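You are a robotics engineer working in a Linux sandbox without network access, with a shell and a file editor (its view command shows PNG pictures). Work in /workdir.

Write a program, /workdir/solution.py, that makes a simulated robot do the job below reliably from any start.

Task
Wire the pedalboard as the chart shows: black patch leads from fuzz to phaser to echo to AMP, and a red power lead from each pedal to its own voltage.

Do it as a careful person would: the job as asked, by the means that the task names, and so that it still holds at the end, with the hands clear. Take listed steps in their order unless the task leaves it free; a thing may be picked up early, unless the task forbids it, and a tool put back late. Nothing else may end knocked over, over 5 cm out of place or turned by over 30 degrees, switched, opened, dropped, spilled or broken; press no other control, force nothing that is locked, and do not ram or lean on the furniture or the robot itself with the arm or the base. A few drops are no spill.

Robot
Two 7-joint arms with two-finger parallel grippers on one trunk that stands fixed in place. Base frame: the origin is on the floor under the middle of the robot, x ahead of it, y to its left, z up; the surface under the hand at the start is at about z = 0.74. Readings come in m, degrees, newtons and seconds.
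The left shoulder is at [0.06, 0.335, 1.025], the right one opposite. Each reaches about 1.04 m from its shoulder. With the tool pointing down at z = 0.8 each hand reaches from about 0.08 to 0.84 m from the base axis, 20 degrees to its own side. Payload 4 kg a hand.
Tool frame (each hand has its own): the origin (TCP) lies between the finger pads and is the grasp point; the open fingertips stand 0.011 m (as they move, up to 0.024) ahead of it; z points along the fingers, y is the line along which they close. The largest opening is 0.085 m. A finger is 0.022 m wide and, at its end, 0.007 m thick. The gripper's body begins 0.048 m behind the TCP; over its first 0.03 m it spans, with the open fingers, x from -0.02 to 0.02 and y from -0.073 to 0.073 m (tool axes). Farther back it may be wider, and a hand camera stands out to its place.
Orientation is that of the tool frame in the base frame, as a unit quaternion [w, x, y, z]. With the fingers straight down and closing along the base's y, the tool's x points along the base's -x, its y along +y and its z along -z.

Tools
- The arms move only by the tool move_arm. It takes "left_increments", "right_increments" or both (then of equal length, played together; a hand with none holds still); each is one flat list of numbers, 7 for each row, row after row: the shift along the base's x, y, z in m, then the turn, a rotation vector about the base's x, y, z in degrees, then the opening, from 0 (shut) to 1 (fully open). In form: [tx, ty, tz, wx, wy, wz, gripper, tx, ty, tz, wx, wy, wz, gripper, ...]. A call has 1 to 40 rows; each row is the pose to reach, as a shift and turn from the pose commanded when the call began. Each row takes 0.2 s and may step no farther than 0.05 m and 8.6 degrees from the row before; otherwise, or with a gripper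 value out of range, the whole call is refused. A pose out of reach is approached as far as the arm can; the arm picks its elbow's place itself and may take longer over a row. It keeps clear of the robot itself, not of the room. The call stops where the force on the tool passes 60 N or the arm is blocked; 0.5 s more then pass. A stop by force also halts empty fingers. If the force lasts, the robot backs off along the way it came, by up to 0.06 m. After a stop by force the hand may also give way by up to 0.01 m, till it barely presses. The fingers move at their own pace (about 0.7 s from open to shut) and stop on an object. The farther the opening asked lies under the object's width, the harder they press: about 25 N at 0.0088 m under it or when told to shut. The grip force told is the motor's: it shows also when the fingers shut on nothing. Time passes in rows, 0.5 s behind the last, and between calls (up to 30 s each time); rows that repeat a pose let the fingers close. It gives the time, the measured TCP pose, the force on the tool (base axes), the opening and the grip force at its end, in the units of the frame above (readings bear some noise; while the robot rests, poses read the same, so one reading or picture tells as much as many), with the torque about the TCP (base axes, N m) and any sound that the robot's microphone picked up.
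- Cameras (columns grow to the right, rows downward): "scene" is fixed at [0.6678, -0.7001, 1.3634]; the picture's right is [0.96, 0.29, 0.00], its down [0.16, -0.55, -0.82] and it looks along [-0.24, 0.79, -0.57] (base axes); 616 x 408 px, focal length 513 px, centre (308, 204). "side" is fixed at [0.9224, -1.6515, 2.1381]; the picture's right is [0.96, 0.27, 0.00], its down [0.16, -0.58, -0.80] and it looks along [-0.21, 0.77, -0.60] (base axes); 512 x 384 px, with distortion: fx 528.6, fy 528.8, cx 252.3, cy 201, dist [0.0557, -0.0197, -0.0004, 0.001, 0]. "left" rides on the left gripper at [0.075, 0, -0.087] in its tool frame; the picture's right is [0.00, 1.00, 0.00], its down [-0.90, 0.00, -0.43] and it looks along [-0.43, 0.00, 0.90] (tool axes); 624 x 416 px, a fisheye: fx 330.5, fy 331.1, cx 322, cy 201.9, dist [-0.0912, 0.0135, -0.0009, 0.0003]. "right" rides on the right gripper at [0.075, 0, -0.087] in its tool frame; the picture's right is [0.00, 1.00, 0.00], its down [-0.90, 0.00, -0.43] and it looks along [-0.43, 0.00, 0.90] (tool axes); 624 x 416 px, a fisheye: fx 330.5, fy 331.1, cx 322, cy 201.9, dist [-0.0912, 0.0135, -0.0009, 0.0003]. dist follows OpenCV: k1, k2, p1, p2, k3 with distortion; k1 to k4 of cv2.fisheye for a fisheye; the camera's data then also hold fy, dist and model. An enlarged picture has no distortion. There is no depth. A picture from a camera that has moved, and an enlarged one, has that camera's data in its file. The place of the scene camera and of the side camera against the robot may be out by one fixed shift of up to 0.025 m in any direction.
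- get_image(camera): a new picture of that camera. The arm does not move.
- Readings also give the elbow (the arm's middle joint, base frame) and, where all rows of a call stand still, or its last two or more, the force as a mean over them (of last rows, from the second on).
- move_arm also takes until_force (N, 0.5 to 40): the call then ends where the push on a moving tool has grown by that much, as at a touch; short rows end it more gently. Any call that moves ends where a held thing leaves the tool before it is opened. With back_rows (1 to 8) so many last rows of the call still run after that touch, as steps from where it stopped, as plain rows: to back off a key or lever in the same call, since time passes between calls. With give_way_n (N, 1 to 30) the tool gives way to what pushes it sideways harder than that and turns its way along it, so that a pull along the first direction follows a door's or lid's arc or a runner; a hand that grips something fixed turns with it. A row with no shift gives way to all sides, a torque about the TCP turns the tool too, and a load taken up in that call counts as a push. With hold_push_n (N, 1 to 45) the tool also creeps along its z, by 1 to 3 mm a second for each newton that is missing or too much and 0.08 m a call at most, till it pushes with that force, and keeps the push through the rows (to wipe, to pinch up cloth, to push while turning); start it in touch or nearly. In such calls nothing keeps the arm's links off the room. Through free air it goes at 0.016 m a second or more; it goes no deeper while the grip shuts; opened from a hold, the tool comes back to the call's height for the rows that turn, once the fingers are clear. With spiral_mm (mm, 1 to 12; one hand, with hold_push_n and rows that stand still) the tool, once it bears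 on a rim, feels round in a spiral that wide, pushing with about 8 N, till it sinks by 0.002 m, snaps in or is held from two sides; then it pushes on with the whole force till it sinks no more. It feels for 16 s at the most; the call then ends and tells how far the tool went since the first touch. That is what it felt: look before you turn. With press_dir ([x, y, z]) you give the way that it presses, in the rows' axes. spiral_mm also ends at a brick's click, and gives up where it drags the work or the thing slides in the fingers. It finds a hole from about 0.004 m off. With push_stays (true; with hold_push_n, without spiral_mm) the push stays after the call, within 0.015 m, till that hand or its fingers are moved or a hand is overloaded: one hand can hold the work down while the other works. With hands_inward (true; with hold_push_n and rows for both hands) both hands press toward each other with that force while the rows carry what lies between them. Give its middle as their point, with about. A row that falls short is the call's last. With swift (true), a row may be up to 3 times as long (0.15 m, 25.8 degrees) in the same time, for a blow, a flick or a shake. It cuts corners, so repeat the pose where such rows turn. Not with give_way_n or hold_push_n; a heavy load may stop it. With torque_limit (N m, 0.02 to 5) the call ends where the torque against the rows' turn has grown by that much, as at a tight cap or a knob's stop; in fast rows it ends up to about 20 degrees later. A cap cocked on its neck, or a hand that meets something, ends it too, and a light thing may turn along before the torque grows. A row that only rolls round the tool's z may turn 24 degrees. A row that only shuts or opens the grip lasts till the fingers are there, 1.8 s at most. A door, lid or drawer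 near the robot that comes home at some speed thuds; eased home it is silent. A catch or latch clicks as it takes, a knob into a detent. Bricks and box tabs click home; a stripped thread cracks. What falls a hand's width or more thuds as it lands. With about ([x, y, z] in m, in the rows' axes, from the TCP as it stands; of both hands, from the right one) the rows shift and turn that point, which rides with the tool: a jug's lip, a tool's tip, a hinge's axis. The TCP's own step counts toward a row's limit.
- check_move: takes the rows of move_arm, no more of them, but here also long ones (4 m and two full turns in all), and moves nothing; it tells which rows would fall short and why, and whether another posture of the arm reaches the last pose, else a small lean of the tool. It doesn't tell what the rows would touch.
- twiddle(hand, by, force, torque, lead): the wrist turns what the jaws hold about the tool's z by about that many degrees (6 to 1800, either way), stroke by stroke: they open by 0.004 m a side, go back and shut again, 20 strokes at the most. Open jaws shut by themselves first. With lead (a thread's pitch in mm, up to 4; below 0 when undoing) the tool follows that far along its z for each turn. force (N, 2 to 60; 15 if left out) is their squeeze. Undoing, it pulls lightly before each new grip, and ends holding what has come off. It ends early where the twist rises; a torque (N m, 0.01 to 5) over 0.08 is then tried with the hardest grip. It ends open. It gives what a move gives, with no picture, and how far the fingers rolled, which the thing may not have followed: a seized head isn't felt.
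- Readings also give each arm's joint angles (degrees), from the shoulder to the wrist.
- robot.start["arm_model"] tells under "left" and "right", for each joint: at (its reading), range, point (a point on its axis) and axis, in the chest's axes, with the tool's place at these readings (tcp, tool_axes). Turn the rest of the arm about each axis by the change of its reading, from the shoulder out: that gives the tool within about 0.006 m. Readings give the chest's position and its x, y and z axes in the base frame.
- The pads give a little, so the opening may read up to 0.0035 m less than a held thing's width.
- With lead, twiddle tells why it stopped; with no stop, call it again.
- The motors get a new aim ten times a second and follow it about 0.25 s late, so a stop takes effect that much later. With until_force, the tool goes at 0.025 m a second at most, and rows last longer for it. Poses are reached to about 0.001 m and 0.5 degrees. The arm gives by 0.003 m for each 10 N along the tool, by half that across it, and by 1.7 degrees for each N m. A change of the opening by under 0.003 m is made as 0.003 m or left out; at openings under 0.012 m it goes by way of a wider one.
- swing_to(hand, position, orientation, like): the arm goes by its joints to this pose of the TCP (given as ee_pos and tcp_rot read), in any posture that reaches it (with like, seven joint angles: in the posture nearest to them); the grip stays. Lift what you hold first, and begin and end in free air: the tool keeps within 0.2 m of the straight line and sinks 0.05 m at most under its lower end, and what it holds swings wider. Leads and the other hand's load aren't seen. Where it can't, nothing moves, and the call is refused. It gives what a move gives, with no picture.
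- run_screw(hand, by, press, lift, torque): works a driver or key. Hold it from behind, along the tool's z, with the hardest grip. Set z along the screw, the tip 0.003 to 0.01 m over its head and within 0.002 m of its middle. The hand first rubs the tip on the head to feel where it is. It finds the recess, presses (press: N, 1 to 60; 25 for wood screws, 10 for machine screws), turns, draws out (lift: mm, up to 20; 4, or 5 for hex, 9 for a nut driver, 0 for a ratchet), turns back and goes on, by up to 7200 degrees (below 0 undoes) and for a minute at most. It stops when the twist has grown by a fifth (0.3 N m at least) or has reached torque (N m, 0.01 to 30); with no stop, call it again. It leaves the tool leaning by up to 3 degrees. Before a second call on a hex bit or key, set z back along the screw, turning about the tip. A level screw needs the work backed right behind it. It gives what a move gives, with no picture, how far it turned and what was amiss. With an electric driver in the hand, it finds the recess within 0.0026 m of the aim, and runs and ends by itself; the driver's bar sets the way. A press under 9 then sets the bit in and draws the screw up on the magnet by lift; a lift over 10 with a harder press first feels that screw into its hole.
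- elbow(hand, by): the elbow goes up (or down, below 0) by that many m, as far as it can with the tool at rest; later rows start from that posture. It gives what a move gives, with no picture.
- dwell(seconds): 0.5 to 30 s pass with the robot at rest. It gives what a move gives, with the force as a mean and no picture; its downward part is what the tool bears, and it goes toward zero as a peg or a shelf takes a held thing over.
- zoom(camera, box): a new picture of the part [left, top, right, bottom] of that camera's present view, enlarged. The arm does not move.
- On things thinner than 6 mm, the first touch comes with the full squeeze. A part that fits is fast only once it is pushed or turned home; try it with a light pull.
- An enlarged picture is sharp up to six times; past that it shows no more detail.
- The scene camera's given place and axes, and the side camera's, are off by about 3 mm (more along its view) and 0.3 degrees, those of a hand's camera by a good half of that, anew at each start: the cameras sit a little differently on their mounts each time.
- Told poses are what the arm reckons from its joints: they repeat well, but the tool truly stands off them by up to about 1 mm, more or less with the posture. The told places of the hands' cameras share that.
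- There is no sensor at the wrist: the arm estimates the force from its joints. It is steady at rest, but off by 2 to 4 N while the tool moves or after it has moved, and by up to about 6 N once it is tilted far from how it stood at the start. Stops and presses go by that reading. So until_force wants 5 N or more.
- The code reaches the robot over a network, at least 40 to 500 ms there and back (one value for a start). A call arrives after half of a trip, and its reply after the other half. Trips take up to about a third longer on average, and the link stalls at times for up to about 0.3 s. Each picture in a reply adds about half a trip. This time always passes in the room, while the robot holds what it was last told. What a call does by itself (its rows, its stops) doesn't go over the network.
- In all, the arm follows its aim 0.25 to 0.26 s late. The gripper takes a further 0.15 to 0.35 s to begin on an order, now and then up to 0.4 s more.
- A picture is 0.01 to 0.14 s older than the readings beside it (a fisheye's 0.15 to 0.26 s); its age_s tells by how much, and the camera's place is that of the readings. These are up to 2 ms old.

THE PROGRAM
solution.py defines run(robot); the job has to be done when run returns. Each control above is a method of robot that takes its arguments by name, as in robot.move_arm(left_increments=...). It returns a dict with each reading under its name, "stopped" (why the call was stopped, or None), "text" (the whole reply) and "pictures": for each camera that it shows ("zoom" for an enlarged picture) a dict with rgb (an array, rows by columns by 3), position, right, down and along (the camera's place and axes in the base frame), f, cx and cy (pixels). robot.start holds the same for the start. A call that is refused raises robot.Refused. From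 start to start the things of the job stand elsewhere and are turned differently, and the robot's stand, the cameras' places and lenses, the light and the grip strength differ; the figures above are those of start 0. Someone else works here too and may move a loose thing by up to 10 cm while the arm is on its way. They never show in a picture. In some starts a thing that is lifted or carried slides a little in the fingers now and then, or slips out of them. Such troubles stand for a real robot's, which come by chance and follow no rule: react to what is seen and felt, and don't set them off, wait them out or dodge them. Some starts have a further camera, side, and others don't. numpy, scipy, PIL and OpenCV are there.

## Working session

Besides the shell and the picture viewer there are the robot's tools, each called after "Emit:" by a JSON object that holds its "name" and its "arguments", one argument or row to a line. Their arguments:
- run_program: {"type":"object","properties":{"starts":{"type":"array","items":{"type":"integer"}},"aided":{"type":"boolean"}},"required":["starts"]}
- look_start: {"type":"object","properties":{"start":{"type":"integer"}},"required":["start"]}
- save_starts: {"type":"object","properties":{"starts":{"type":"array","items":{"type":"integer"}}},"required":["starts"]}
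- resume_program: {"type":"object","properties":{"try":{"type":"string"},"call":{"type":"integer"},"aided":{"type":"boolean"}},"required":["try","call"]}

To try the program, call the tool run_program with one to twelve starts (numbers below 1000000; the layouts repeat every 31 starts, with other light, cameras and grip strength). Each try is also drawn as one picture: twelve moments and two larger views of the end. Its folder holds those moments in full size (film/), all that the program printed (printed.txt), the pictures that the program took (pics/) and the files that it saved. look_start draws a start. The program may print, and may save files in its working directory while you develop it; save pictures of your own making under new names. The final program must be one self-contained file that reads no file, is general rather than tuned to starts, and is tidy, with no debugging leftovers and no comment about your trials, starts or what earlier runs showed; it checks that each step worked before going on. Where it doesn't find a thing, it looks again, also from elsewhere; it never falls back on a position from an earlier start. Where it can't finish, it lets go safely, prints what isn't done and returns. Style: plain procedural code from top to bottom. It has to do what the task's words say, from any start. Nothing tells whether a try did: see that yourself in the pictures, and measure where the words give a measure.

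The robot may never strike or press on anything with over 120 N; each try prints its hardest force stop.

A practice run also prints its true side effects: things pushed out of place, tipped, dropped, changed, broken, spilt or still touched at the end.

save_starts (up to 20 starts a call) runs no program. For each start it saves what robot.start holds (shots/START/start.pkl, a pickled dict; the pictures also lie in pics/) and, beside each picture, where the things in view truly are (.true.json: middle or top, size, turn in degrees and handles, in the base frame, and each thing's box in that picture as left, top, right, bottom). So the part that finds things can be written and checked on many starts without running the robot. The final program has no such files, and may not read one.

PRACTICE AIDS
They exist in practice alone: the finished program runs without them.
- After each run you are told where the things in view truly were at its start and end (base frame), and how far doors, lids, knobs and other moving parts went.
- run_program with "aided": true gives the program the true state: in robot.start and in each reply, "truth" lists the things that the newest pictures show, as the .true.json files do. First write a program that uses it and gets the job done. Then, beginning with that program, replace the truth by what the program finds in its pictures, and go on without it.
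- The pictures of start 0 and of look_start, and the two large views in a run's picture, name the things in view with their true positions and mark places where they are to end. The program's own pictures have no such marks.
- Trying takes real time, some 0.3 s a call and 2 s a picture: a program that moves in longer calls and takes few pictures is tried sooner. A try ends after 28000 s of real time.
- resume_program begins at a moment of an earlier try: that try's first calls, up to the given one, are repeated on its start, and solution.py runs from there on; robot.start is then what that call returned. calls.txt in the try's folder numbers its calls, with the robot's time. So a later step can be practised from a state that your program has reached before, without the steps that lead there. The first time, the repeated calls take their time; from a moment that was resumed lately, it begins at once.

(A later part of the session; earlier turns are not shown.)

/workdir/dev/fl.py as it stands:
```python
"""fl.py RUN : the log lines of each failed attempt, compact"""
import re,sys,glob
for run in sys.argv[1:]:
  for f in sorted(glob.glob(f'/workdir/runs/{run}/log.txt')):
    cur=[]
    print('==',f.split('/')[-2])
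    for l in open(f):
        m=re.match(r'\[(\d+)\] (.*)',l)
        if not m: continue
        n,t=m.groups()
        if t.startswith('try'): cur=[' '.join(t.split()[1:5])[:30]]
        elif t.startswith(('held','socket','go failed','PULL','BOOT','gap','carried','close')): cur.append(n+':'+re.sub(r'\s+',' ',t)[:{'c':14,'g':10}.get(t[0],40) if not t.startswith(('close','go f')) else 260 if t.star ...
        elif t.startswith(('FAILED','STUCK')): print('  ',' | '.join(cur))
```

Emit:
{"name": "run_program", "arguments": {
  "starts": [1246,1251,1252,1253,1255,1257,1258,1259,1260,1262,1263,1267]
}}

```text
start 1246: the program ran to its end; ended at 1024 s after 450 calls; force stops 0; side effects: none; picture: runs/034_start1246/film.png
truly, at the start (base frame, m): patch lead middle [0.301, 0.018, 0.743]; patch plug middle [0.335, -0.085, 0.746], turned -153.0 degrees; patch plug middle [0.366, -0.069, 0.746], turned -153.0 degrees; patch lead middle [0.399, -0.025, 0.743]; patch plug middle [0.437, -0.126, 0.746], turned -152.0 degrees; patch plug middle [0.468, -0.109, 0.746], turned 29.0 degrees; patch lead middle [0.407, 0.051, 0.743]; patch plug middle [0.481, -0.029, 0.746], turned -129.0 degrees; patch plug middle [0.502, -0.001, 0.746], turned -127.0 degrees; power lead middle [0.602, -0.331, 0.743]; power plug middle [0.513, -0.288, 0.745], turned 54.0 degrees; power plug middle [0.534, -0.259, 0.745], turned 54.0 degrees; power lead middle [0.582, -0.245, 0.743]; power plug middle [0.499, -0.193, 0.745], turned 48.0 degrees; power plug middle [0.522, -0.167, 0.745], turned 48.0 degrees; power lead middle [0.613, -0.195, 0.743]
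truly, at the end (base frame, m): patch lead middle [0.637, -0.191, 0.765]; patch plug middle [0.754, -0.173, 0.786], turned 129.0 degrees; patch plug middle [0.674, -0.08, 0.786], turned -42.0 degrees; patch lead middle [0.576, -0.096, 0.767]; patch plug middle [0.71, -0.122, 0.786], turned -40.0 degrees; patch plug middle [0.572, 0.04, 0.786], turned -47.0 degrees; patch lead middle [0.449, 0.03, 0.776]; patch plug middle [0.494, 0.13, 0.786], turned -46.0 degrees; patch plug middle [0.528, 0.091, 0.786], turned -49.0 degrees; power lead middle [0.607, -0.152, 0.767]; power plug middle [0.622, -0.035, 0.785], turned 145.0 degrees; power plug middle [0.723, -0.155, 0.785], turned -161.0 degrees; power lead middle [0.531, -0.059, 0.771]; power plug middle [0.644, -0.06, 0.785], turned 126.0 degrees; power plug middle [0.542, 0.059, 0.785], turned -57.0 degrees; power lead middle [0.478, 0.029, 0.77]
All six leads are connected.
{'SEATED': 12, 'SHIFT': 1} cpu 95

start 1251: the program ran to its end; ended at 1062 s after 407 calls; force stops 0; side effects: none; picture: runs/034_start1251/film.png
truly, at the start (base frame, m): patch lead middle [0.326, 0.009, 0.743]; patch plug middle [0.392, -0.077, 0.746], turned -134.0 degrees; patch plug middle [0.416, -0.052, 0.746], turned -134.0 degrees; patch lead middle [0.355, 0.064, 0.743]; patch plug middle [0.431, -0.014, 0.746], turned -127.0 degrees; patch plug middle [0.452, 0.015, 0.746], turned -127.0 degrees; patch lead middle [0.42, 0.112, 0.743]; patch plug middle [0.494, 0.032, 0.746], turned -128.0 degrees; patch plug middle [0.515, 0.06, 0.746], turned -128.0 degrees; power lead middle [0.587, -0.223, 0.743]; power plug middle [0.501, -0.173, 0.745], turned 49.0 degrees; power plug middle [0.524, -0.146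, 0.745], turned 49.0 degrees; power lead middle [0.618, -0.174, 0.743]; power plug middle [0.539, -0.115, 0.745], turned 43.0 degrees; power plug middle [0.565, -0.091, 0.745], turned 43.0 degrees; power lead middle [0.652, -0.09, 0.743]
truly, at the end (base frame, m): patch lead middle [0.682, -0.137, 0.772]; patch plug middle [0.678, -0.023, 0.786], turned -36.0 degrees; patch plug middle [0.771, -0.103, 0.786], turned -40.0 degrees; patch lead middle [0.584, -0.057, 0.767]; patch plug middle [0.719, -0.059, 0.786], turned 108.0 degrees; patch plug middle [0.558, 0.078, 0.786], turned -38.0 degrees; patch lead middle [0.426, 0.055, 0.772]; patch plug middle [0.466, 0.155, 0.786], turned -1.0 degrees; patch plug middle [0.505, 0.121, 0.786], turned -41.0 degrees; power lead middle [0.525, -0.021, 0.782]; power plug middle [0.645, -0.009, 0.786], turned -177.0 degrees; power plug middle [0.525, 0.092, 0.786], turned -39.0 degrees; power lead middle [0.62, -0.101, 0.775]; power plug middle [0.739, -0.089, 0.786], turned 173.0 degrees; power plug middle [0.619, 0.013, 0.786], turned -38.0 degrees; power lead middle [0.461, 0.042, 0.78]
All six leads are connected.
{'SEATED': 12} cpu 86

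start 1252: the program ran to its end; ended at 1087 s after 455 calls; force stops 0; side effects: none; picture: runs/034_start1252/film.png
truly, at the start (base frame, m): patch lead middle [0.304, 0.091, 0.743]; patch plug middle [0.379, 0.012, 0.746], turned -127.0 degrees; patch plug middle [0.4, 0.039, 0.747], turned 14.0 degrees; patch lead middle [0.426, 0.052, 0.743]; patch plug middle [0.462, -0.052, 0.746], turned -141.0 degrees; patch plug middle [0.49, -0.03, 0.746], turned -141.0 degrees; patch lead middle [0.48, 0.112, 0.743]; patch plug middle [0.521, 0.012, 0.746], turned -149.0 degrees; patch plug middle [0.551, 0.03, 0.746], turned -149.0 degrees; power lead middle [0.618, -0.249, 0.743]; power plug middle [0.562, -0.168, 0.745], turned 24.0 degrees; power plug middle [0.593, -0.154, 0.745], turned -155.0 degrees; power lead middle [0.628, -0.157, 0.743]; power plug middle [0.558, -0.087, 0.745], turned 36.0 degrees; power plug middle [0.587, -0.067, 0.745], turned -144.0 degrees; power lead middle [0.668, -0.12, 0.743]
truly, at the end (base frame, m): patch lead middle [0.658, -0.12, 0.777]; patch plug middle [0.685, -0.011, 0.786], turned -39.0 degrees; patch plug middle [0.77, -0.099, 0.786], turned -46.0 degrees; patch lead middle [0.586, -0.031, 0.767]; patch plug middle [0.723, -0.05, 0.786], turned -39.0 degrees; patch plug middle [0.575, 0.101, 0.786], turned -44.0 degrees; patch lead middle [0.444, 0.087, 0.769]; patch plug middle [0.527, 0.15, 0.786], turned 131.0 degrees; patch plug middle [0.491, 0.187, 0.786], turned 126.0 degrees; power lead middle [0.537, 0.003, 0.765]; power plug middle [0.544, 0.119, 0.785], turned 140.0 degrees; power plug middle [0.653, 0.006, 0.786], turned 144.0 degrees; power lead middle [0.632, -0.093,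 0.767]; power plug middle [0.629, 0.03, 0.786], turned 136.0 degrees; power plug middle [0.739, -0.082, 0.786], turned -134.0 degrees; power lead middle [0.483, 0.072, 0.766]
All six leads are connected.
{'SEATED': 12, 'FAILED': 1, 'SHIFT': 2, 'UNSURE': 1, 'TANGLE': 1} cpu 115

start 1253: the program ran to its end; ended at 1016 s after 422 calls; force stops 0; side effects: none; picture: runs/034_start1253/film.png
truly, at the start (base frame, m): patch lead middle [0.337, -0.049, 0.743]; patch plug middle [0.394, -0.141, 0.746], turned -139.0 degrees; patch plug middle [0.421, -0.118, 0.746], turned -139.0 degrees; patch lead middle [0.314, 0.07, 0.743]; patch plug middle [0.37, -0.024, 0.746], turned -140.0 degrees; patch plug middle [0.396, -0.001, 0.747], turned 117.0 degrees; patch lead middle [0.414, -0.004, 0.743]; patch plug middle [0.481, -0.089, 0.746], turned -133.0 degrees; patch plug middle [0.505, -0.064, 0.746], turned -133.0 degrees; power lead middle [0.614, -0.346, 0.743]; power plug middle [0.529, -0.295, 0.745], turned 49.0 degrees; power plug middle [0.552, -0.269, 0.745], turned 46.0 degrees; power lead middle [0.559, -0.252, 0.744]; power plug middle [0.481, -0.194, 0.745], turned 45.0 degrees; power plug middle [0.506, -0.169, 0.745], turned 45.0 degrees; power lead middle [0.633, -0.184, 0.743]
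truly, at the end (base frame, m): patch lead middle [0.639, -0.188, 0.782]; patch plug middle [0.661, -0.077, 0.786], turned -42.0 degrees; patch plug middle [0.75, -0.162, 0.786], turned -44.0 degrees; patch lead middle [0.564, -0.1, 0.775]; patch plug middle [0.548, 0.032, 0.786], turned 137.0 degrees; patch plug middle [0.7, -0.115, 0.786], turned -33.0 degrees; patch lead middle [0.41, 0.016, 0.776]; patch plug middle [0.498, 0.079, 0.786], turned 131.0 degrees; patch plug middle [0.461, 0.115, 0.786], turned -19.0 degrees; power lead middle [0.611, -0.162, 0.774]; power plug middle [0.605, -0.037, 0.786], turned 139.0 degrees; power plug middle [0.718, -0.146, 0.786], turned -45.0 degrees; power lead middle [0.521, -0.073, 0.786]; power plug middle [0.629, -0.061, 0.786], turned 136.0 degrees; power plug middle [0.516, 0.048, 0.786], turned -63.0 degrees; power lead middle [0.449, 0.008, 0.786]
All six leads are connected.
{'SEATED': 12, 'SHIFT': 1} cpu 94

start 1255: the program ran to its end; ended at 1027 s after 422 calls; force stops 0; side effects: none; picture: runs/034_start1255/film.png
truly, at the start (base frame, m): patch lead middle [0.364, -0.071, 0.743]; patch plug middle [0.413, -0.168, 0.746], turned -144.0 degrees; patch plug middle [0.441, -0.147, 0.746], turned -144.0 degrees; patch lead middle [0.396, -0.018, 0.743]; patch plug middle [0.462, -0.105, 0.746], turned -134.0 degrees; patch plug middle [0.486, -0.079, 0.746], turned -134.0 degrees; patch lead middle [0.43, 0.045, 0.743]; patch plug middle [0.501, -0.038, 0.746], turned -130.0 degrees; patch plug middle [0.523, -0.011, 0.746], turned -130.0 degrees; power lead middle [0.55, -0.288, 0.743]; power plug middle [0.467, -0.235, 0.745], turned 48.0 degrees; power plug middle [0.49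, -0.21, 0.745], turned 44.0 degrees; power lead middle [0.637, -0.327, 0.743]; power plug middle [0.584, -0.244, 0.746], turned 52.0 degrees; power plug middle [0.615, -0.23, 0.745], turned 21.0 degrees; power lead middle [0.577, -0.237, 0.744]
truly, at the end (base frame, m): patch lead middle [0.698, -0.22, 0.773]; patch plug middle [0.714, -0.11, 0.786], turned 138.0 degrees; patch plug middle [0.805, -0.192, 0.786], turned 134.0 degrees; patch lead middle [0.616, -0.138, 0.779]; patch plug middle [0.596, -0.006, 0.786], turned 140.0 degrees; patch plug middle [0.754, -0.147, 0.786], turned -19.0 degrees; patch lead middle [0.462, -0.019, 0.768]; patch plug middle [0.507, 0.074, 0.786], turned -38.0 degrees; patch plug middle [0.546, 0.04, 0.786], turned -42.0 degrees; power lead middle [0.658, -0.192, 0.788]; power plug middle [0.773, -0.177, 0.786], turned -43.0 degrees; power plug middle [0.657, -0.072, 0.786], turned -46.0 degrees; power lead middle [0.57, -0.11, 0.786]; power plug middle [0.682, -0.095, 0.786], turned 137.0 degrees; power plug middle [0.565, 0.01, 0.786], turned -45.0 degrees; power lead middle [0.5, -0.038, 0.779]
All six leads are connected.
{'SEATED': 12, 'SHIFT': 1} cpu 103

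start 1257: the program ran to its end; ended at 932 s after 403 calls; force stops 0; side effects: none; picture: runs/034_start1257/film.png
truly, at the start (base frame, m): patch lead middle [0.337, -0.063, 0.743]; patch plug middle [0.406, -0.148, 0.746], turned -132.0 degrees; patch plug middle [0.429, -0.122, 0.746], turned -132.0 degrees; patch lead middle [0.404, -0.025, 0.743]; patch plug middle [0.468, -0.113, 0.746], turned -135.0 degrees; patch plug middle [0.493, -0.088, 0.746], turned -135.0 degrees; patch lead middle [0.409, 0.073, 0.743]; patch plug middle [0.469, -0.018, 0.746], turned -137.0 degrees; patch plug middle [0.494, 0.006, 0.746], turned -138.0 degrees; power lead middle [0.559, -0.333, 0.743]; power plug middle [0.492, -0.26, 0.745], turned 32.0 degrees; power plug middle [0.522, -0.242, 0.745], turned 32.0 degrees; power lead middle [0.666, -0.265, 0.743]; power plug middle [0.578, -0.22, 0.745], turned 53.0 degrees; power plug middle [0.599, -0.192, 0.745], turned 53.0 degrees; power lead middle [0.662, -0.171, 0.743]
truly, at the end (base frame, m): patch lead middle [0.665, -0.242, 0.767]; patch plug middle [0.781, -0.217, 0.786], turned 132.0 degrees; patch plug middle [0.695, -0.128, 0.786], turned 86.0 degrees; patch lead middle [0.598, -0.153, 0.769]; patch plug middle [0.733, -0.168, 0.786], turned -23.0 degrees; patch plug middle [0.587, -0.015, 0.786], turned -44.0 degrees; patch lead middle [0.456, -0.026, 0.773]; patch plug middle [0.503, 0.071, 0.786], turned -40.0 degrees; patch plug middle [0.54, 0.034, 0.786], turned -48.0 degrees; power lead middle [0.633, -0.205, 0.772]; power plug middle [0.64, -0.087, 0.786], turned 130.0 degrees; power plug middle [0.75, -0.199, 0.786], turned 109.0 degrees; power lead middle [0.488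, -0.041, 0.781]; power plug middle [0.473, 0.089, 0.786], turned 138.0 degrees; power plug middle [0.617, -0.062, 0.786], turned -45.0 degrees; power lead middle [0.545, -0.109, 0.783]
All six leads are connected.
{'SEATED': 12} cpu 91

start 1258: the program ran to its end; ended at 1038 s after 480 calls; force stops 0; side effects: none; picture: runs/034_start1258/film.png
truly, at the start (base frame, m): patch lead middle [0.27, -0.031, 0.743]; patch plug middle [0.266, -0.14, 0.746], turned -173.0 degrees; patch plug middle [0.303, -0.135, 0.747], turned 94.0 degrees; patch lead middle [0.317, -0.146, 0.743]; patch plug middle [0.335, -0.253, 0.746], turned -161.0 degrees; patch plug middle [0.368, -0.242, 0.746], turned -161.0 degrees; patch lead middle [0.44, -0.078, 0.743]; patch plug middle [0.444, -0.187, 0.746], turned -169.0 degrees; patch plug middle [0.479, -0.18, 0.746], turned -169.0 degrees; power lead middle [0.266, -0.424, 0.743]; power plug middle [0.269, -0.325, 0.745], turned -12.0 degrees; power plug middle [0.303, -0.332, 0.745], turned -12.0 degrees; power lead middle [0.378, -0.488, 0.743]; power plug middle [0.342, -0.396, 0.745], turned 11.0 degrees; power plug middle [0.376, -0.389, 0.745], turned 11.0 degrees; power lead middle [0.434, -0.389, 0.743]
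truly, at the end (base frame, m): patch lead middle [0.427, -0.455, 0.768]; patch plug middle [0.532, -0.513, 0.786], turned 92.0 degrees; patch plug middle [0.525, -0.39, 0.786], turned -75.0 degrees; patch lead middle [0.438, -0.346, 0.772]; patch plug middle [0.518, -0.233, 0.786], turned -82.0 degrees; patch plug middle [0.527, -0.445, 0.786], turned -88.0 degrees; patch lead middle [0.414, -0.146, 0.766]; patch plug middle [0.512, -0.113, 0.786], turned -82.0 degrees; patch plug middle [0.515, -0.165, 0.786], turned -87.0 degrees; power lead middle [0.429, -0.404, 0.773]; power plug middle [0.511, -0.322, 0.786], turned 94.0 degrees; power plug middle [0.52, -0.479, 0.786], turned 98.0 degrees; power lead middle [0.421, -0.283, 0.774]; power plug middle [0.506, -0.2, 0.786], turned 97.0 degrees; power plug middle [0.514, -0.356, 0.786], turned -89.0 degrees; power lead middle [0.429, -0.189, 0.776]
All six leads are connected.
{'SEATED': 12, 'SHIFT': 2} cpu 108

start 1259: the program ran to its end; ended at 1189 s after 496 calls; force stops 0; side effects: none; picture: runs/034_start1259/film.png
truly, at the start (base frame, m): patch lead middle [0.338, 0.054, 0.743]; patch plug middle [0.368, -0.05, 0.746], turned -155.0 degrees; patch plug middle [0.4, -0.035, 0.746], turned -155.0 degrees; patch lead middle [0.344, 0.179, 0.743]; patch plug middle [0.407, 0.09, 0.746], turned 45.0 degrees; patch plug middle [0.432, 0.115, 0.747], turned 158.0 degrees; patch lead middle [0.441, 0.093, 0.743]; patch plug middle [0.483, -0.008, 0.746], turned -148.0 degrees; patch plug middle [0.513, 0.011, 0.746], turned -148.0 degrees; power lead middle [0.552, -0.203, 0.743]; power plug middle [0.465, -0.155, 0.745], turned 51.0 degrees; power plug middle [0.487, -0.128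, 0.745], turned 51.0 degrees; power lead middle [0.626, -0.182, 0.743]; power plug middle [0.548, -0.121, 0.745], turned 41.0 degrees; power plug middle [0.575, -0.098, 0.745], turned 41.0 degrees; power lead middle [0.679, -0.099, 0.743]
truly, at the end (base frame, m): patch lead middle [0.621, -0.138, 0.77]; patch plug middle [0.737, -0.106, 0.786], turned 135.0 degrees; patch plug middle [0.648, -0.022, 0.786], turned -32.0 degrees; patch lead middle [0.552, -0.044, 0.776]; patch plug middle [0.535, 0.087, 0.786], turned 137.0 degrees; patch plug middle [0.687, -0.059, 0.786], turned 126.0 degrees; patch lead middle [0.43, 0.066, 0.772]; patch plug middle [0.447, 0.17, 0.786], turned -41.0 degrees; patch plug middle [0.485, 0.134, 0.786], turned -44.0 degrees; power lead middle [0.584, -0.094, 0.788]; power plug middle [0.705, -0.09, 0.786], turned -50.0 degrees; power plug middle [0.592, 0.019, 0.786], turned -43.0 degrees; power lead middle [0.495, -0.011, 0.78]; power plug middle [0.616, -0.006, 0.786], turned -46.0 degrees; power plug middle [0.503, 0.103, 0.786], turned -44.0 degrees; power lead middle [0.447, 0.053, 0.775]
All six leads are connected.
{'SEATED': 12, 'SHIFT': 5, 'BOOT': 1} cpu 125

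start 1260: the program ran to its end; ended at 1317 s after 550 calls; force stops 0; side effects: none; picture: runs/034_start1260/film.png
truly, at the start (base frame, m): patch lead middle [0.368, 0.063, 0.743]; patch plug middle [0.424, -0.03, 0.746], turned -139.0 degrees; patch plug middle [0.451, -0.007, 0.746], turned -140.0 degrees; patch lead middle [0.395, 0.109, 0.743]; patch plug middle [0.465, 0.026, 0.746], turned -131.0 degrees; patch plug middle [0.488, 0.053, 0.746], turned -131.0 degrees; patch lead middle [0.404, 0.182, 0.743]; patch plug middle [0.486, 0.11, 0.746], turned -122.0 degrees; patch plug middle [0.504, 0.14, 0.746], turned -123.0 degrees; power lead middle [0.656, -0.203, 0.743]; power plug middle [0.595, -0.132, 0.745], turned 42.0 degrees; power plug middle [0.621, -0.109, 0.745], turned -137.0 degrees; power lead middle [0.66, 0.02, 0.746]; power plug middle [0.567, 0.045, 0.745], turned 69.0 degrees; power plug middle [0.58, 0.078, 0.745], turned -111.0 degrees; power lead middle [0.659, -0.098, 0.743]
truly, at the end (base frame, m): patch lead middle [0.657, -0.089, 0.784]; patch plug middle [0.69, 0.018, 0.786], turned 137.0 degrees; patch plug middle [0.777, -0.069, 0.786], turned 130.0 degrees; patch lead middle [0.596, -0.007, 0.763]; patch plug middle [0.728, -0.021, 0.786], turned 132.0 degrees; patch plug middle [0.58, 0.13, 0.786], turned 38.0 degrees; patch lead middle [0.442, 0.12, 0.78]; patch plug middle [0.495, 0.215, 0.786], turned -43.0 degrees; patch plug middle [0.532, 0.178, 0.786], turned -46.0 degrees; power lead middle [0.562, 0.023, 0.772]; power plug middle [0.549, 0.145, 0.786], turned -102.0 degrees; power plug middle [0.659, 0.035, 0.786], turned -44.0 degrees; power lead middle [0.635, -0.064, 0.779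]; power plug middle [0.635, 0.059, 0.786], turned -46.0 degrees; power plug middle [0.746, -0.052, 0.786], turned -6.0 degrees; power lead middle [0.49, 0.107, 0.761]
All six leads are connected.
{'SEATED': 13, 'SHIFT': 7, 'BOOT': 1, 'SUSPECT': 2, 'NOTHING': 1} cpu 152

start 1262: the program ran to its end; ended at 1004 s after 441 calls; force stops 0; side effects: none; picture: runs/034_start1262/film.png
truly, at the start (base frame, m): patch lead middle [0.238, -0.042, 0.742]; patch plug middle [0.339, -0.084, 0.746], turned 77.0 degrees; patch plug middle [0.347, -0.05, 0.746], turned 77.0 degrees; patch lead middle [0.356, -0.007, 0.743]; patch plug middle [0.428, -0.088, 0.746], turned -129.0 degrees; patch plug middle [0.45, -0.061, 0.746], turned -130.0 degrees; patch lead middle [0.416, 0.057, 0.743]; patch plug middle [0.482, -0.029, 0.746], turned -133.0 degrees; patch plug middle [0.506, -0.004, 0.746], turned -133.0 degrees; power lead middle [0.55, -0.271, 0.743]; power plug middle [0.471, -0.211, 0.745], turned 42.0 degrees; power plug middle [0.497, -0.187, 0.745], turned 42.0 degrees; power lead middle [0.659, -0.267, 0.742]; power plug middle [0.583, -0.229, 0.745], turned 67.0 degrees; power plug middle [0.596, -0.197, 0.745], turned -114.0 degrees; power lead middle [0.619, -0.188, 0.742]
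truly, at the end (base frame, m): patch lead middle [0.632, -0.21, 0.773]; patch plug middle [0.652, -0.101, 0.786], turned 134.0 degrees; patch plug middle [0.741, -0.186, 0.786], turned -44.0 degrees; patch lead middle [0.556, -0.13, 0.768]; patch plug middle [0.691, -0.14, 0.786], turned 125.0 degrees; patch plug middle [0.538, 0.006, 0.786], turned -41.0 degrees; patch lead middle [0.428, -0.02, 0.777]; patch plug middle [0.451, 0.089, 0.786], turned -14.0 degrees; patch plug middle [0.489, 0.053, 0.786], turned -43.0 degrees; power lead middle [0.602, -0.184, 0.766]; power plug middle [0.595, -0.063, 0.786], turned 137.0 degrees; power plug middle [0.71, -0.17, 0.786], turned 153.0 degrees; power lead middle [0.533, -0.063, 0.822]; power plug middle [0.62, -0.086, 0.786], turned -41.0 degrees; power plug middle [0.506, 0.022, 0.786], turned -42.0 degrees; power lead middle [0.459, -0.005, 0.778]
All six leads are connected.
{'SEATED': 12, 'SHIFT': 1} cpu 103

start 1263: the program ran to its end; ended at 1171 s after 516 calls; force stops 0; side effects: none; picture: runs/034_start1263/film.png
truly, at the start (base frame, m): patch lead middle [0.259, -0.158, 0.743]; patch plug middle [0.232, -0.264, 0.746], turned 175.0 degrees; patch plug middle [0.267, -0.267, 0.746], turned 175.0 degrees; patch lead middle [0.317, -0.157, 0.743]; patch plug middle [0.3, -0.264, 0.746], turned -180.0 degrees; patch plug middle [0.335, -0.264, 0.746], turned -180.0 degrees; patch lead middle [0.466, -0.097, 0.743]; patch plug middle [0.413, -0.192, 0.746], turned 158.0 degrees; patch plug middle [0.446, -0.205, 0.746], turned 158.0 degrees; power lead middle [0.221, -0.559, 0.743]; power plug middle [0.239, -0.462, 0.745], turned -21.0 degrees; power plug middle [0.272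, -0.475, 0.745], turned -21.0 degrees; power lead middle [0.404, -0.422, 0.743]; power plug middle [0.374, -0.328, 0.745], turned 8.0 degrees; power plug middle [0.408, -0.323, 0.745], turned 7.0 degrees; power lead middle [0.448, -0.534, 0.743]
truly, at the end (base frame, m): patch lead middle [0.374, -0.501, 0.766]; patch plug middle [0.474, -0.563, 0.786], turned 89.0 degrees; patch plug middle [0.475, -0.441, 0.786], turned -89.0 degrees; patch lead middle [0.39, -0.389, 0.766]; patch plug middle [0.476, -0.495, 0.786], turned 88.0 degrees; patch plug middle [0.475, -0.284, 0.786], turned -24.0 degrees; patch lead middle [0.372, -0.194, 0.77]; patch plug middle [0.477, -0.215, 0.786], turned 76.0 degrees; patch plug middle [0.477, -0.163, 0.786], turned -89.0 degrees; power lead middle [0.38, -0.329, 0.764]; power plug middle [0.466, -0.25, 0.786], turned 94.0 degrees; power plug middle [0.465, -0.406, 0.786], turned 175.0 degrees; power lead middle [0.391, -0.234, 0.764]; power plug middle [0.466, -0.13, 0.786], turned -114.0 degrees; power plug middle [0.466, -0.338, 0.786], turned -97.0 degrees; power lead middle [0.381, -0.449, 0.772]
All six leads are connected.
{'SEATED': 12, 'SHIFT': 4} cpu 116

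start 1267: the program ran to its end; ended at 1179 s after 479 calls; force stops 0; side effects: none; picture: runs/034_start1267/film.png
truly, at the start (base frame, m): patch lead middle [0.248, -0.069, 0.743]; patch plug middle [0.236, -0.177, 0.746], turned -177.0 degrees; patch plug middle [0.27, -0.175, 0.747], turned -78.0 degrees; patch lead middle [0.288, -0.18, 0.743]; patch plug middle [0.263, -0.287, 0.746], turned -170.0 degrees; patch plug middle [0.297, -0.281, 0.746], turned -170.0 degrees; patch lead middle [0.394, -0.174, 0.743]; patch plug middle [0.353, -0.275, 0.746], turned 167.0 degrees; patch plug middle [0.387, -0.283, 0.746], turned 167.0 degrees; power lead middle [0.238, -0.521, 0.743]; power plug middle [0.217, -0.424, 0.745], turned 2.0 degrees; power plug middle [0.252, -0.423, 0.745], turned 2.0 degrees; power lead middle [0.294, -0.506, 0.743]; power plug middle [0.29, -0.408, 0.745], turned -8.0 degrees; power plug middle [0.324, -0.412, 0.745], turned -7.0 degrees; power lead middle [0.375, -0.546, 0.743]
truly, at the end (base frame, m): patch lead middle [0.385, -0.504, 0.769]; patch plug middle [0.489, -0.562, 0.786], turned 91.0 degrees; patch plug middle [0.485, -0.439, 0.786], turned 85.0 degrees; patch lead middle [0.4, -0.393, 0.776]; patch plug middle [0.479, -0.282, 0.786], turned 96.0 degrees; patch plug middle [0.485, -0.494, 0.786], turned 87.0 degrees; patch lead middle [0.37, -0.191, 0.768]; patch plug middle [0.476, -0.214, 0.786], turned 89.0 degrees; patch plug middle [0.474, -0.162, 0.786], turned -43.0 degrees; power lead middle [0.386, -0.452, 0.778]; power plug middle [0.472, -0.372, 0.786], turned 93.0 degrees; power plug middle [0.477, -0.528, 0.786], turned 163.0 degrees; power lead middle [0.384, -0.335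, 0.78]; power plug middle [0.473, -0.405, 0.786], turned 91.0 degrees; power plug middle [0.467, -0.249, 0.786], turned -103.0 degrees; power lead middle [0.395, -0.236, 0.764]
All six leads are connected.
{'SEATED': 12, 'SHIFT': 2} cpu 104
```

```bash
cd /workdir/dev; python3 lg.py '034*'; python3 fl.py '034*'
```

```text
034_start1246  | 12:FUZZOUT@170,117 | 58:PHASERIN@178,117 | 95:ECHOIN@213,208 | 138:PHASEROUT@229,175 | 174:AMP@125,223 | 222:ECHOOUT@493,133 | 256:FUZZ9V@300,85 | 290:shift@230,144/40>174,109 | 304:SUPPLY9V@170,105 | 331:PHASER18V@312,172 | 366:SUPPLY18V@294,170 | 392:ECHO12V@386,223 | 424:SUPPLY12V@307,198 

034_start1251  | 12:FUZZOUT@157,80 | 54:PHASERIN@216,146 | 87:ECHOIN@138,155 | 131:PHASEROUT@222,149 | 165:AMP@150,229 | 206:ECHOOUT@219,182 | 240:FUZZ9V@272,85 | 272:SUPPLY9V@212,167 | 297:SUPPLY18V@306,232 | 330:PHASER18V@211,190 | 354:ECHO12V@299,162 | 383:SUPPLY12V@268,153 

034_start1252  | 12:FUZZOUT@212,68 | 54:PHASERIN@225,104 | 87:way@316,147/4>300,181 | 102:ECHOIN@210,190 | 146:PHASEROUT@211,112 | 180:AMP@104,209 | 224:ECHOOUT@485,173 | 260:FUZZ9V@315,70 | 292:SUPPLY9V@196,137 | 316:SUPPLY18V@383,168 UNSURE[347] | 350:PHASER18V@115,122 r36 go!357 go!361 TANGLE[361] FAILED[363] | 367:shift@195,153/50>175,167 | 379:PHASER18V@162,163 | 403:ECHO12V@346,133 | 430:SUPPLY12V@316,181 

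034_start1253  | 12:FUZZOUT@212,103 THUD21 | 53:PHASERIN@248,130 | 85:ECHOIN@138,134 | 128:PHASEROUT@213,128 | 162:AMP@187,233 | 205:ECHOOUT@480,163 | 239:FUZZ9V@314,53 | 272:shift@237,142/40>191,193 | 284:SUPPLY9V@273,134 | 308:PHASER18V@298,178 | 339:SUPPLY18V@266,203 | 365:ECHO12V@400,219 | 397:SUPPLY12V@313,198 

034_start1255  | 12:FUZZOUT@127,93 | 54:PHASERIN@172,97 | 87:way@265,119/4>300,86 | 102:ECHOIN@146,134 | 142:PHASEROUT@225,171 | 175:ECHOOUT@157,212 | 219:AMP@408,98 | 253:FUZZ9V@232,140 | 283:SUPPLY9V@235,164 | 307:PHASER18V@317,142 | 339:SUPPLY18V@284,194 | 364:SUPPLY12V@246,228 | 397:ECHO12V@488,173 

034_start1257  | 12:FUZZOUT@96,93 | 53:PHASERIN@251,161 | 86:ECHOIN@165,160 | 126:PHASEROUT@214,125 | 158:AMP@144,196 | 202:ECHOOUT@474,187 | 237:FUZZ9V@331,155 | 270:SUPPLY9V@166,202 | 296:SUPPLY18V@259,87 r11 | 327:PHASER18V@223,197 | 351:ECHO12V@307,210 | 380:SUPPLY12V@258,167 

034_start1258  | 12:FUZZOUT@127,78 | 58:PHASERIN@142,102 | 93:way@246,86/4>168,108 | 109:PHASEROUT@192,191 | 152:ECHOIN@362,106 | 186:AMP@108,264 chk! | 186:AMP@108,264 chk! | 186:AMP@108,264 chk! | 186:AMP@220,212 | 242:ECHOOUT@437,99 | 275:FUZZ9V@240,43 | 316:SUPPLY9V@186,165 | 343:PHASER18V@341,190 | 381:SUPPLY18V@241,176 | 408:ECHO12V@277,226 | 442:shift@321,149/90>345,162(c16) | 454:SUPPLY12V@344,164 

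034_start1259  | 12:FUZZOUT@206,106 | 57:shift@238,154/-29>239,101 | 73:PHASERIN@235,101 | 108:way@347,146/4>252,171 | 124:ECHOIN@175,115 | 168:PHASEROUT@291,120 | 202:way@328,40/4>192,134 | 218:AMP@165,186 | 268:ECHOOUT@452,117 | 300:FUZZ9V@197,155 | 334:shift@49,121/40>57,182(c12) | 348:SUPPLY9V@53,178 | 370:SUPPLY18V@255,170 | 402:PHASER18V@164,187 | 425:shift@343,225/40>483,150 | 440:ECHO12V@487,163 | 473:SUPPLY12V@313,185 

034_start1260  | 12:FUZZOUT@125,88 | 52:PHASERIN@254,131 | 85:PHASEROUT@167,125 | 127:ECHOIN@299,190 | 168:way@390,177/4>324,205 | 184:ECHOOUT@187,187 | 227:AMP@289,172 | 261:FUZZ9V@310,81 | 290:SUPPLY9V@161,160 | 313:PHASER18V@325,207 | 345:SUPPLY18V@312,179 | 369:shift@242,72/4>276,183(c18) high go!377 go!382 | 386:shift@317,92/60>288,92(c32) | 399:shift@285,85/4>312,170(c18) high go!407 | 416:shift@277,88/4>300,170(c20) high go!424 | 433:N | 436:shift@272,89/4>300,171(c20) high SUSPECT[452] SUSPECT[455] | 455:SUPPLY18V@297,54 r11 | 477:shift@275,121/4>300,172(c18) high | 493:SUPPLY12V@299,169 | 527:ECHO12V@461,193 

034_start1262  | 12:FUZZOUT@160,69 | 55:PHASERIN@198,188 | 90:ECHOIN@163,149 | 133:PHASEROUT@222,131 | 166:way@386,143/4>216,147 | 182:AMP@99,215 | 226:ECHOOUT@457,122 | 261:FUZZ9V@299,88 | 298:SUPPLY9V@175,187 | 327:SUPPLY18V@232,146 | 360:PHASER18V@221,184 | 384:ECHO12V@289,177 | 415:SUPPLY12V@274,163 

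034_start1263  | 12:PHASERIN@85,63 | 59:FUZZOUT@23,98 | 92:way@237,107/4>312,171 | 110:PHASEROUT@159,145 | 155:ECHOIN@293,124 | 188:way@345,34/4>192,134 go!198 | 206:AMP@161,214 | 251:ECHOOUT@464,162 | 285:FUZZ9V@307,182 | 321:SUPPLY9V@98,214 | 349:SUPPLY18V@381,209 | 387:PHASER18V@139,200 | 416:shift@294,147/100>400,199 | 435:ECHO12V@405,201 | 472:shift@453,155/70>451,181 | 488:SUPPLY12V@455,192 

034_start1267  | 12:FUZZOUT@175,94 | 58:PHASERIN@235,132 | 94:way@357,96/4>276,85 | 109:ECHOIN@171,188 | 155:PHASEROUT@241,130 | 189:AMP@62,217 | 239:ECHOOUT@462,101 | 272:FUZZ9V@278,85 | 312:SUPPLY9V@198,94 r10 | 338:PHASER18V@313,164 | 374:shift@352,166/50>173,168 | 391:SUPPLY18V@173,171 | 420:ECHO12V@320,237 | 452:SUPPLY12V@324,176 

== 034_start1246
== 034_start1251
== 034_start1252
   right PHASER 18V [115 | 353:close look [ 7. -1.7 0. ] 0.0 0.46 0.7 | 356:gap 0.0109 | 357:go failed right (array([0.4726, 0.0418, 0.8327]), array([83.2877, 29. , 3. ])) [0.4547 0.026 0.7713] [-10.5, 87.8, -87.7, 90.3, -111.9, -65.2, 33.4] ["stopped in row 3 (right hand): the force on the tool changed by as much as was asked; the commanded pose now  | 357:carried False  | 361:go failed right (array([0.4559, 0.0245, 0.94 ]), array([109.3291, 28.7594, 4.8513])) [0.4553 0.0207 0.7859] [-11.2, 86.0, -88.0, 90.8, -113.7, -65.5, 33.2] ["stopped in row 2 (right hand): the force on the tool changed by as much as was asked; the commanded po
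== 034_start1253
== 034_start1255
== 034_start1257
== 034_start1258
== 034_start1259
== 034_start1260
== 034_start1262
== 034_start1263
== 034_start1267
```

```bash
cd /workdir; ls; wc -l src/*; cat dev/build.sh
```

```text
__pycache__
dev
pics
runs
shots
solution.py
src
start0
  260 src/a_base.py
   77 src/b_board.py
  282 src/c_leads.py
  366 src/d_plan.py
  493 src/e_act.py
 1478 total
#!/bin/bash
# build.sh [final]
cd /workdir
if [ "$1" = final ]; then cat src/*.py | grep -v '#D$' > solution.py; else cat src/*.py dev/debug.py > solution.py; fi
python3 -m py_compile solution.py && wc -l solution.py
```

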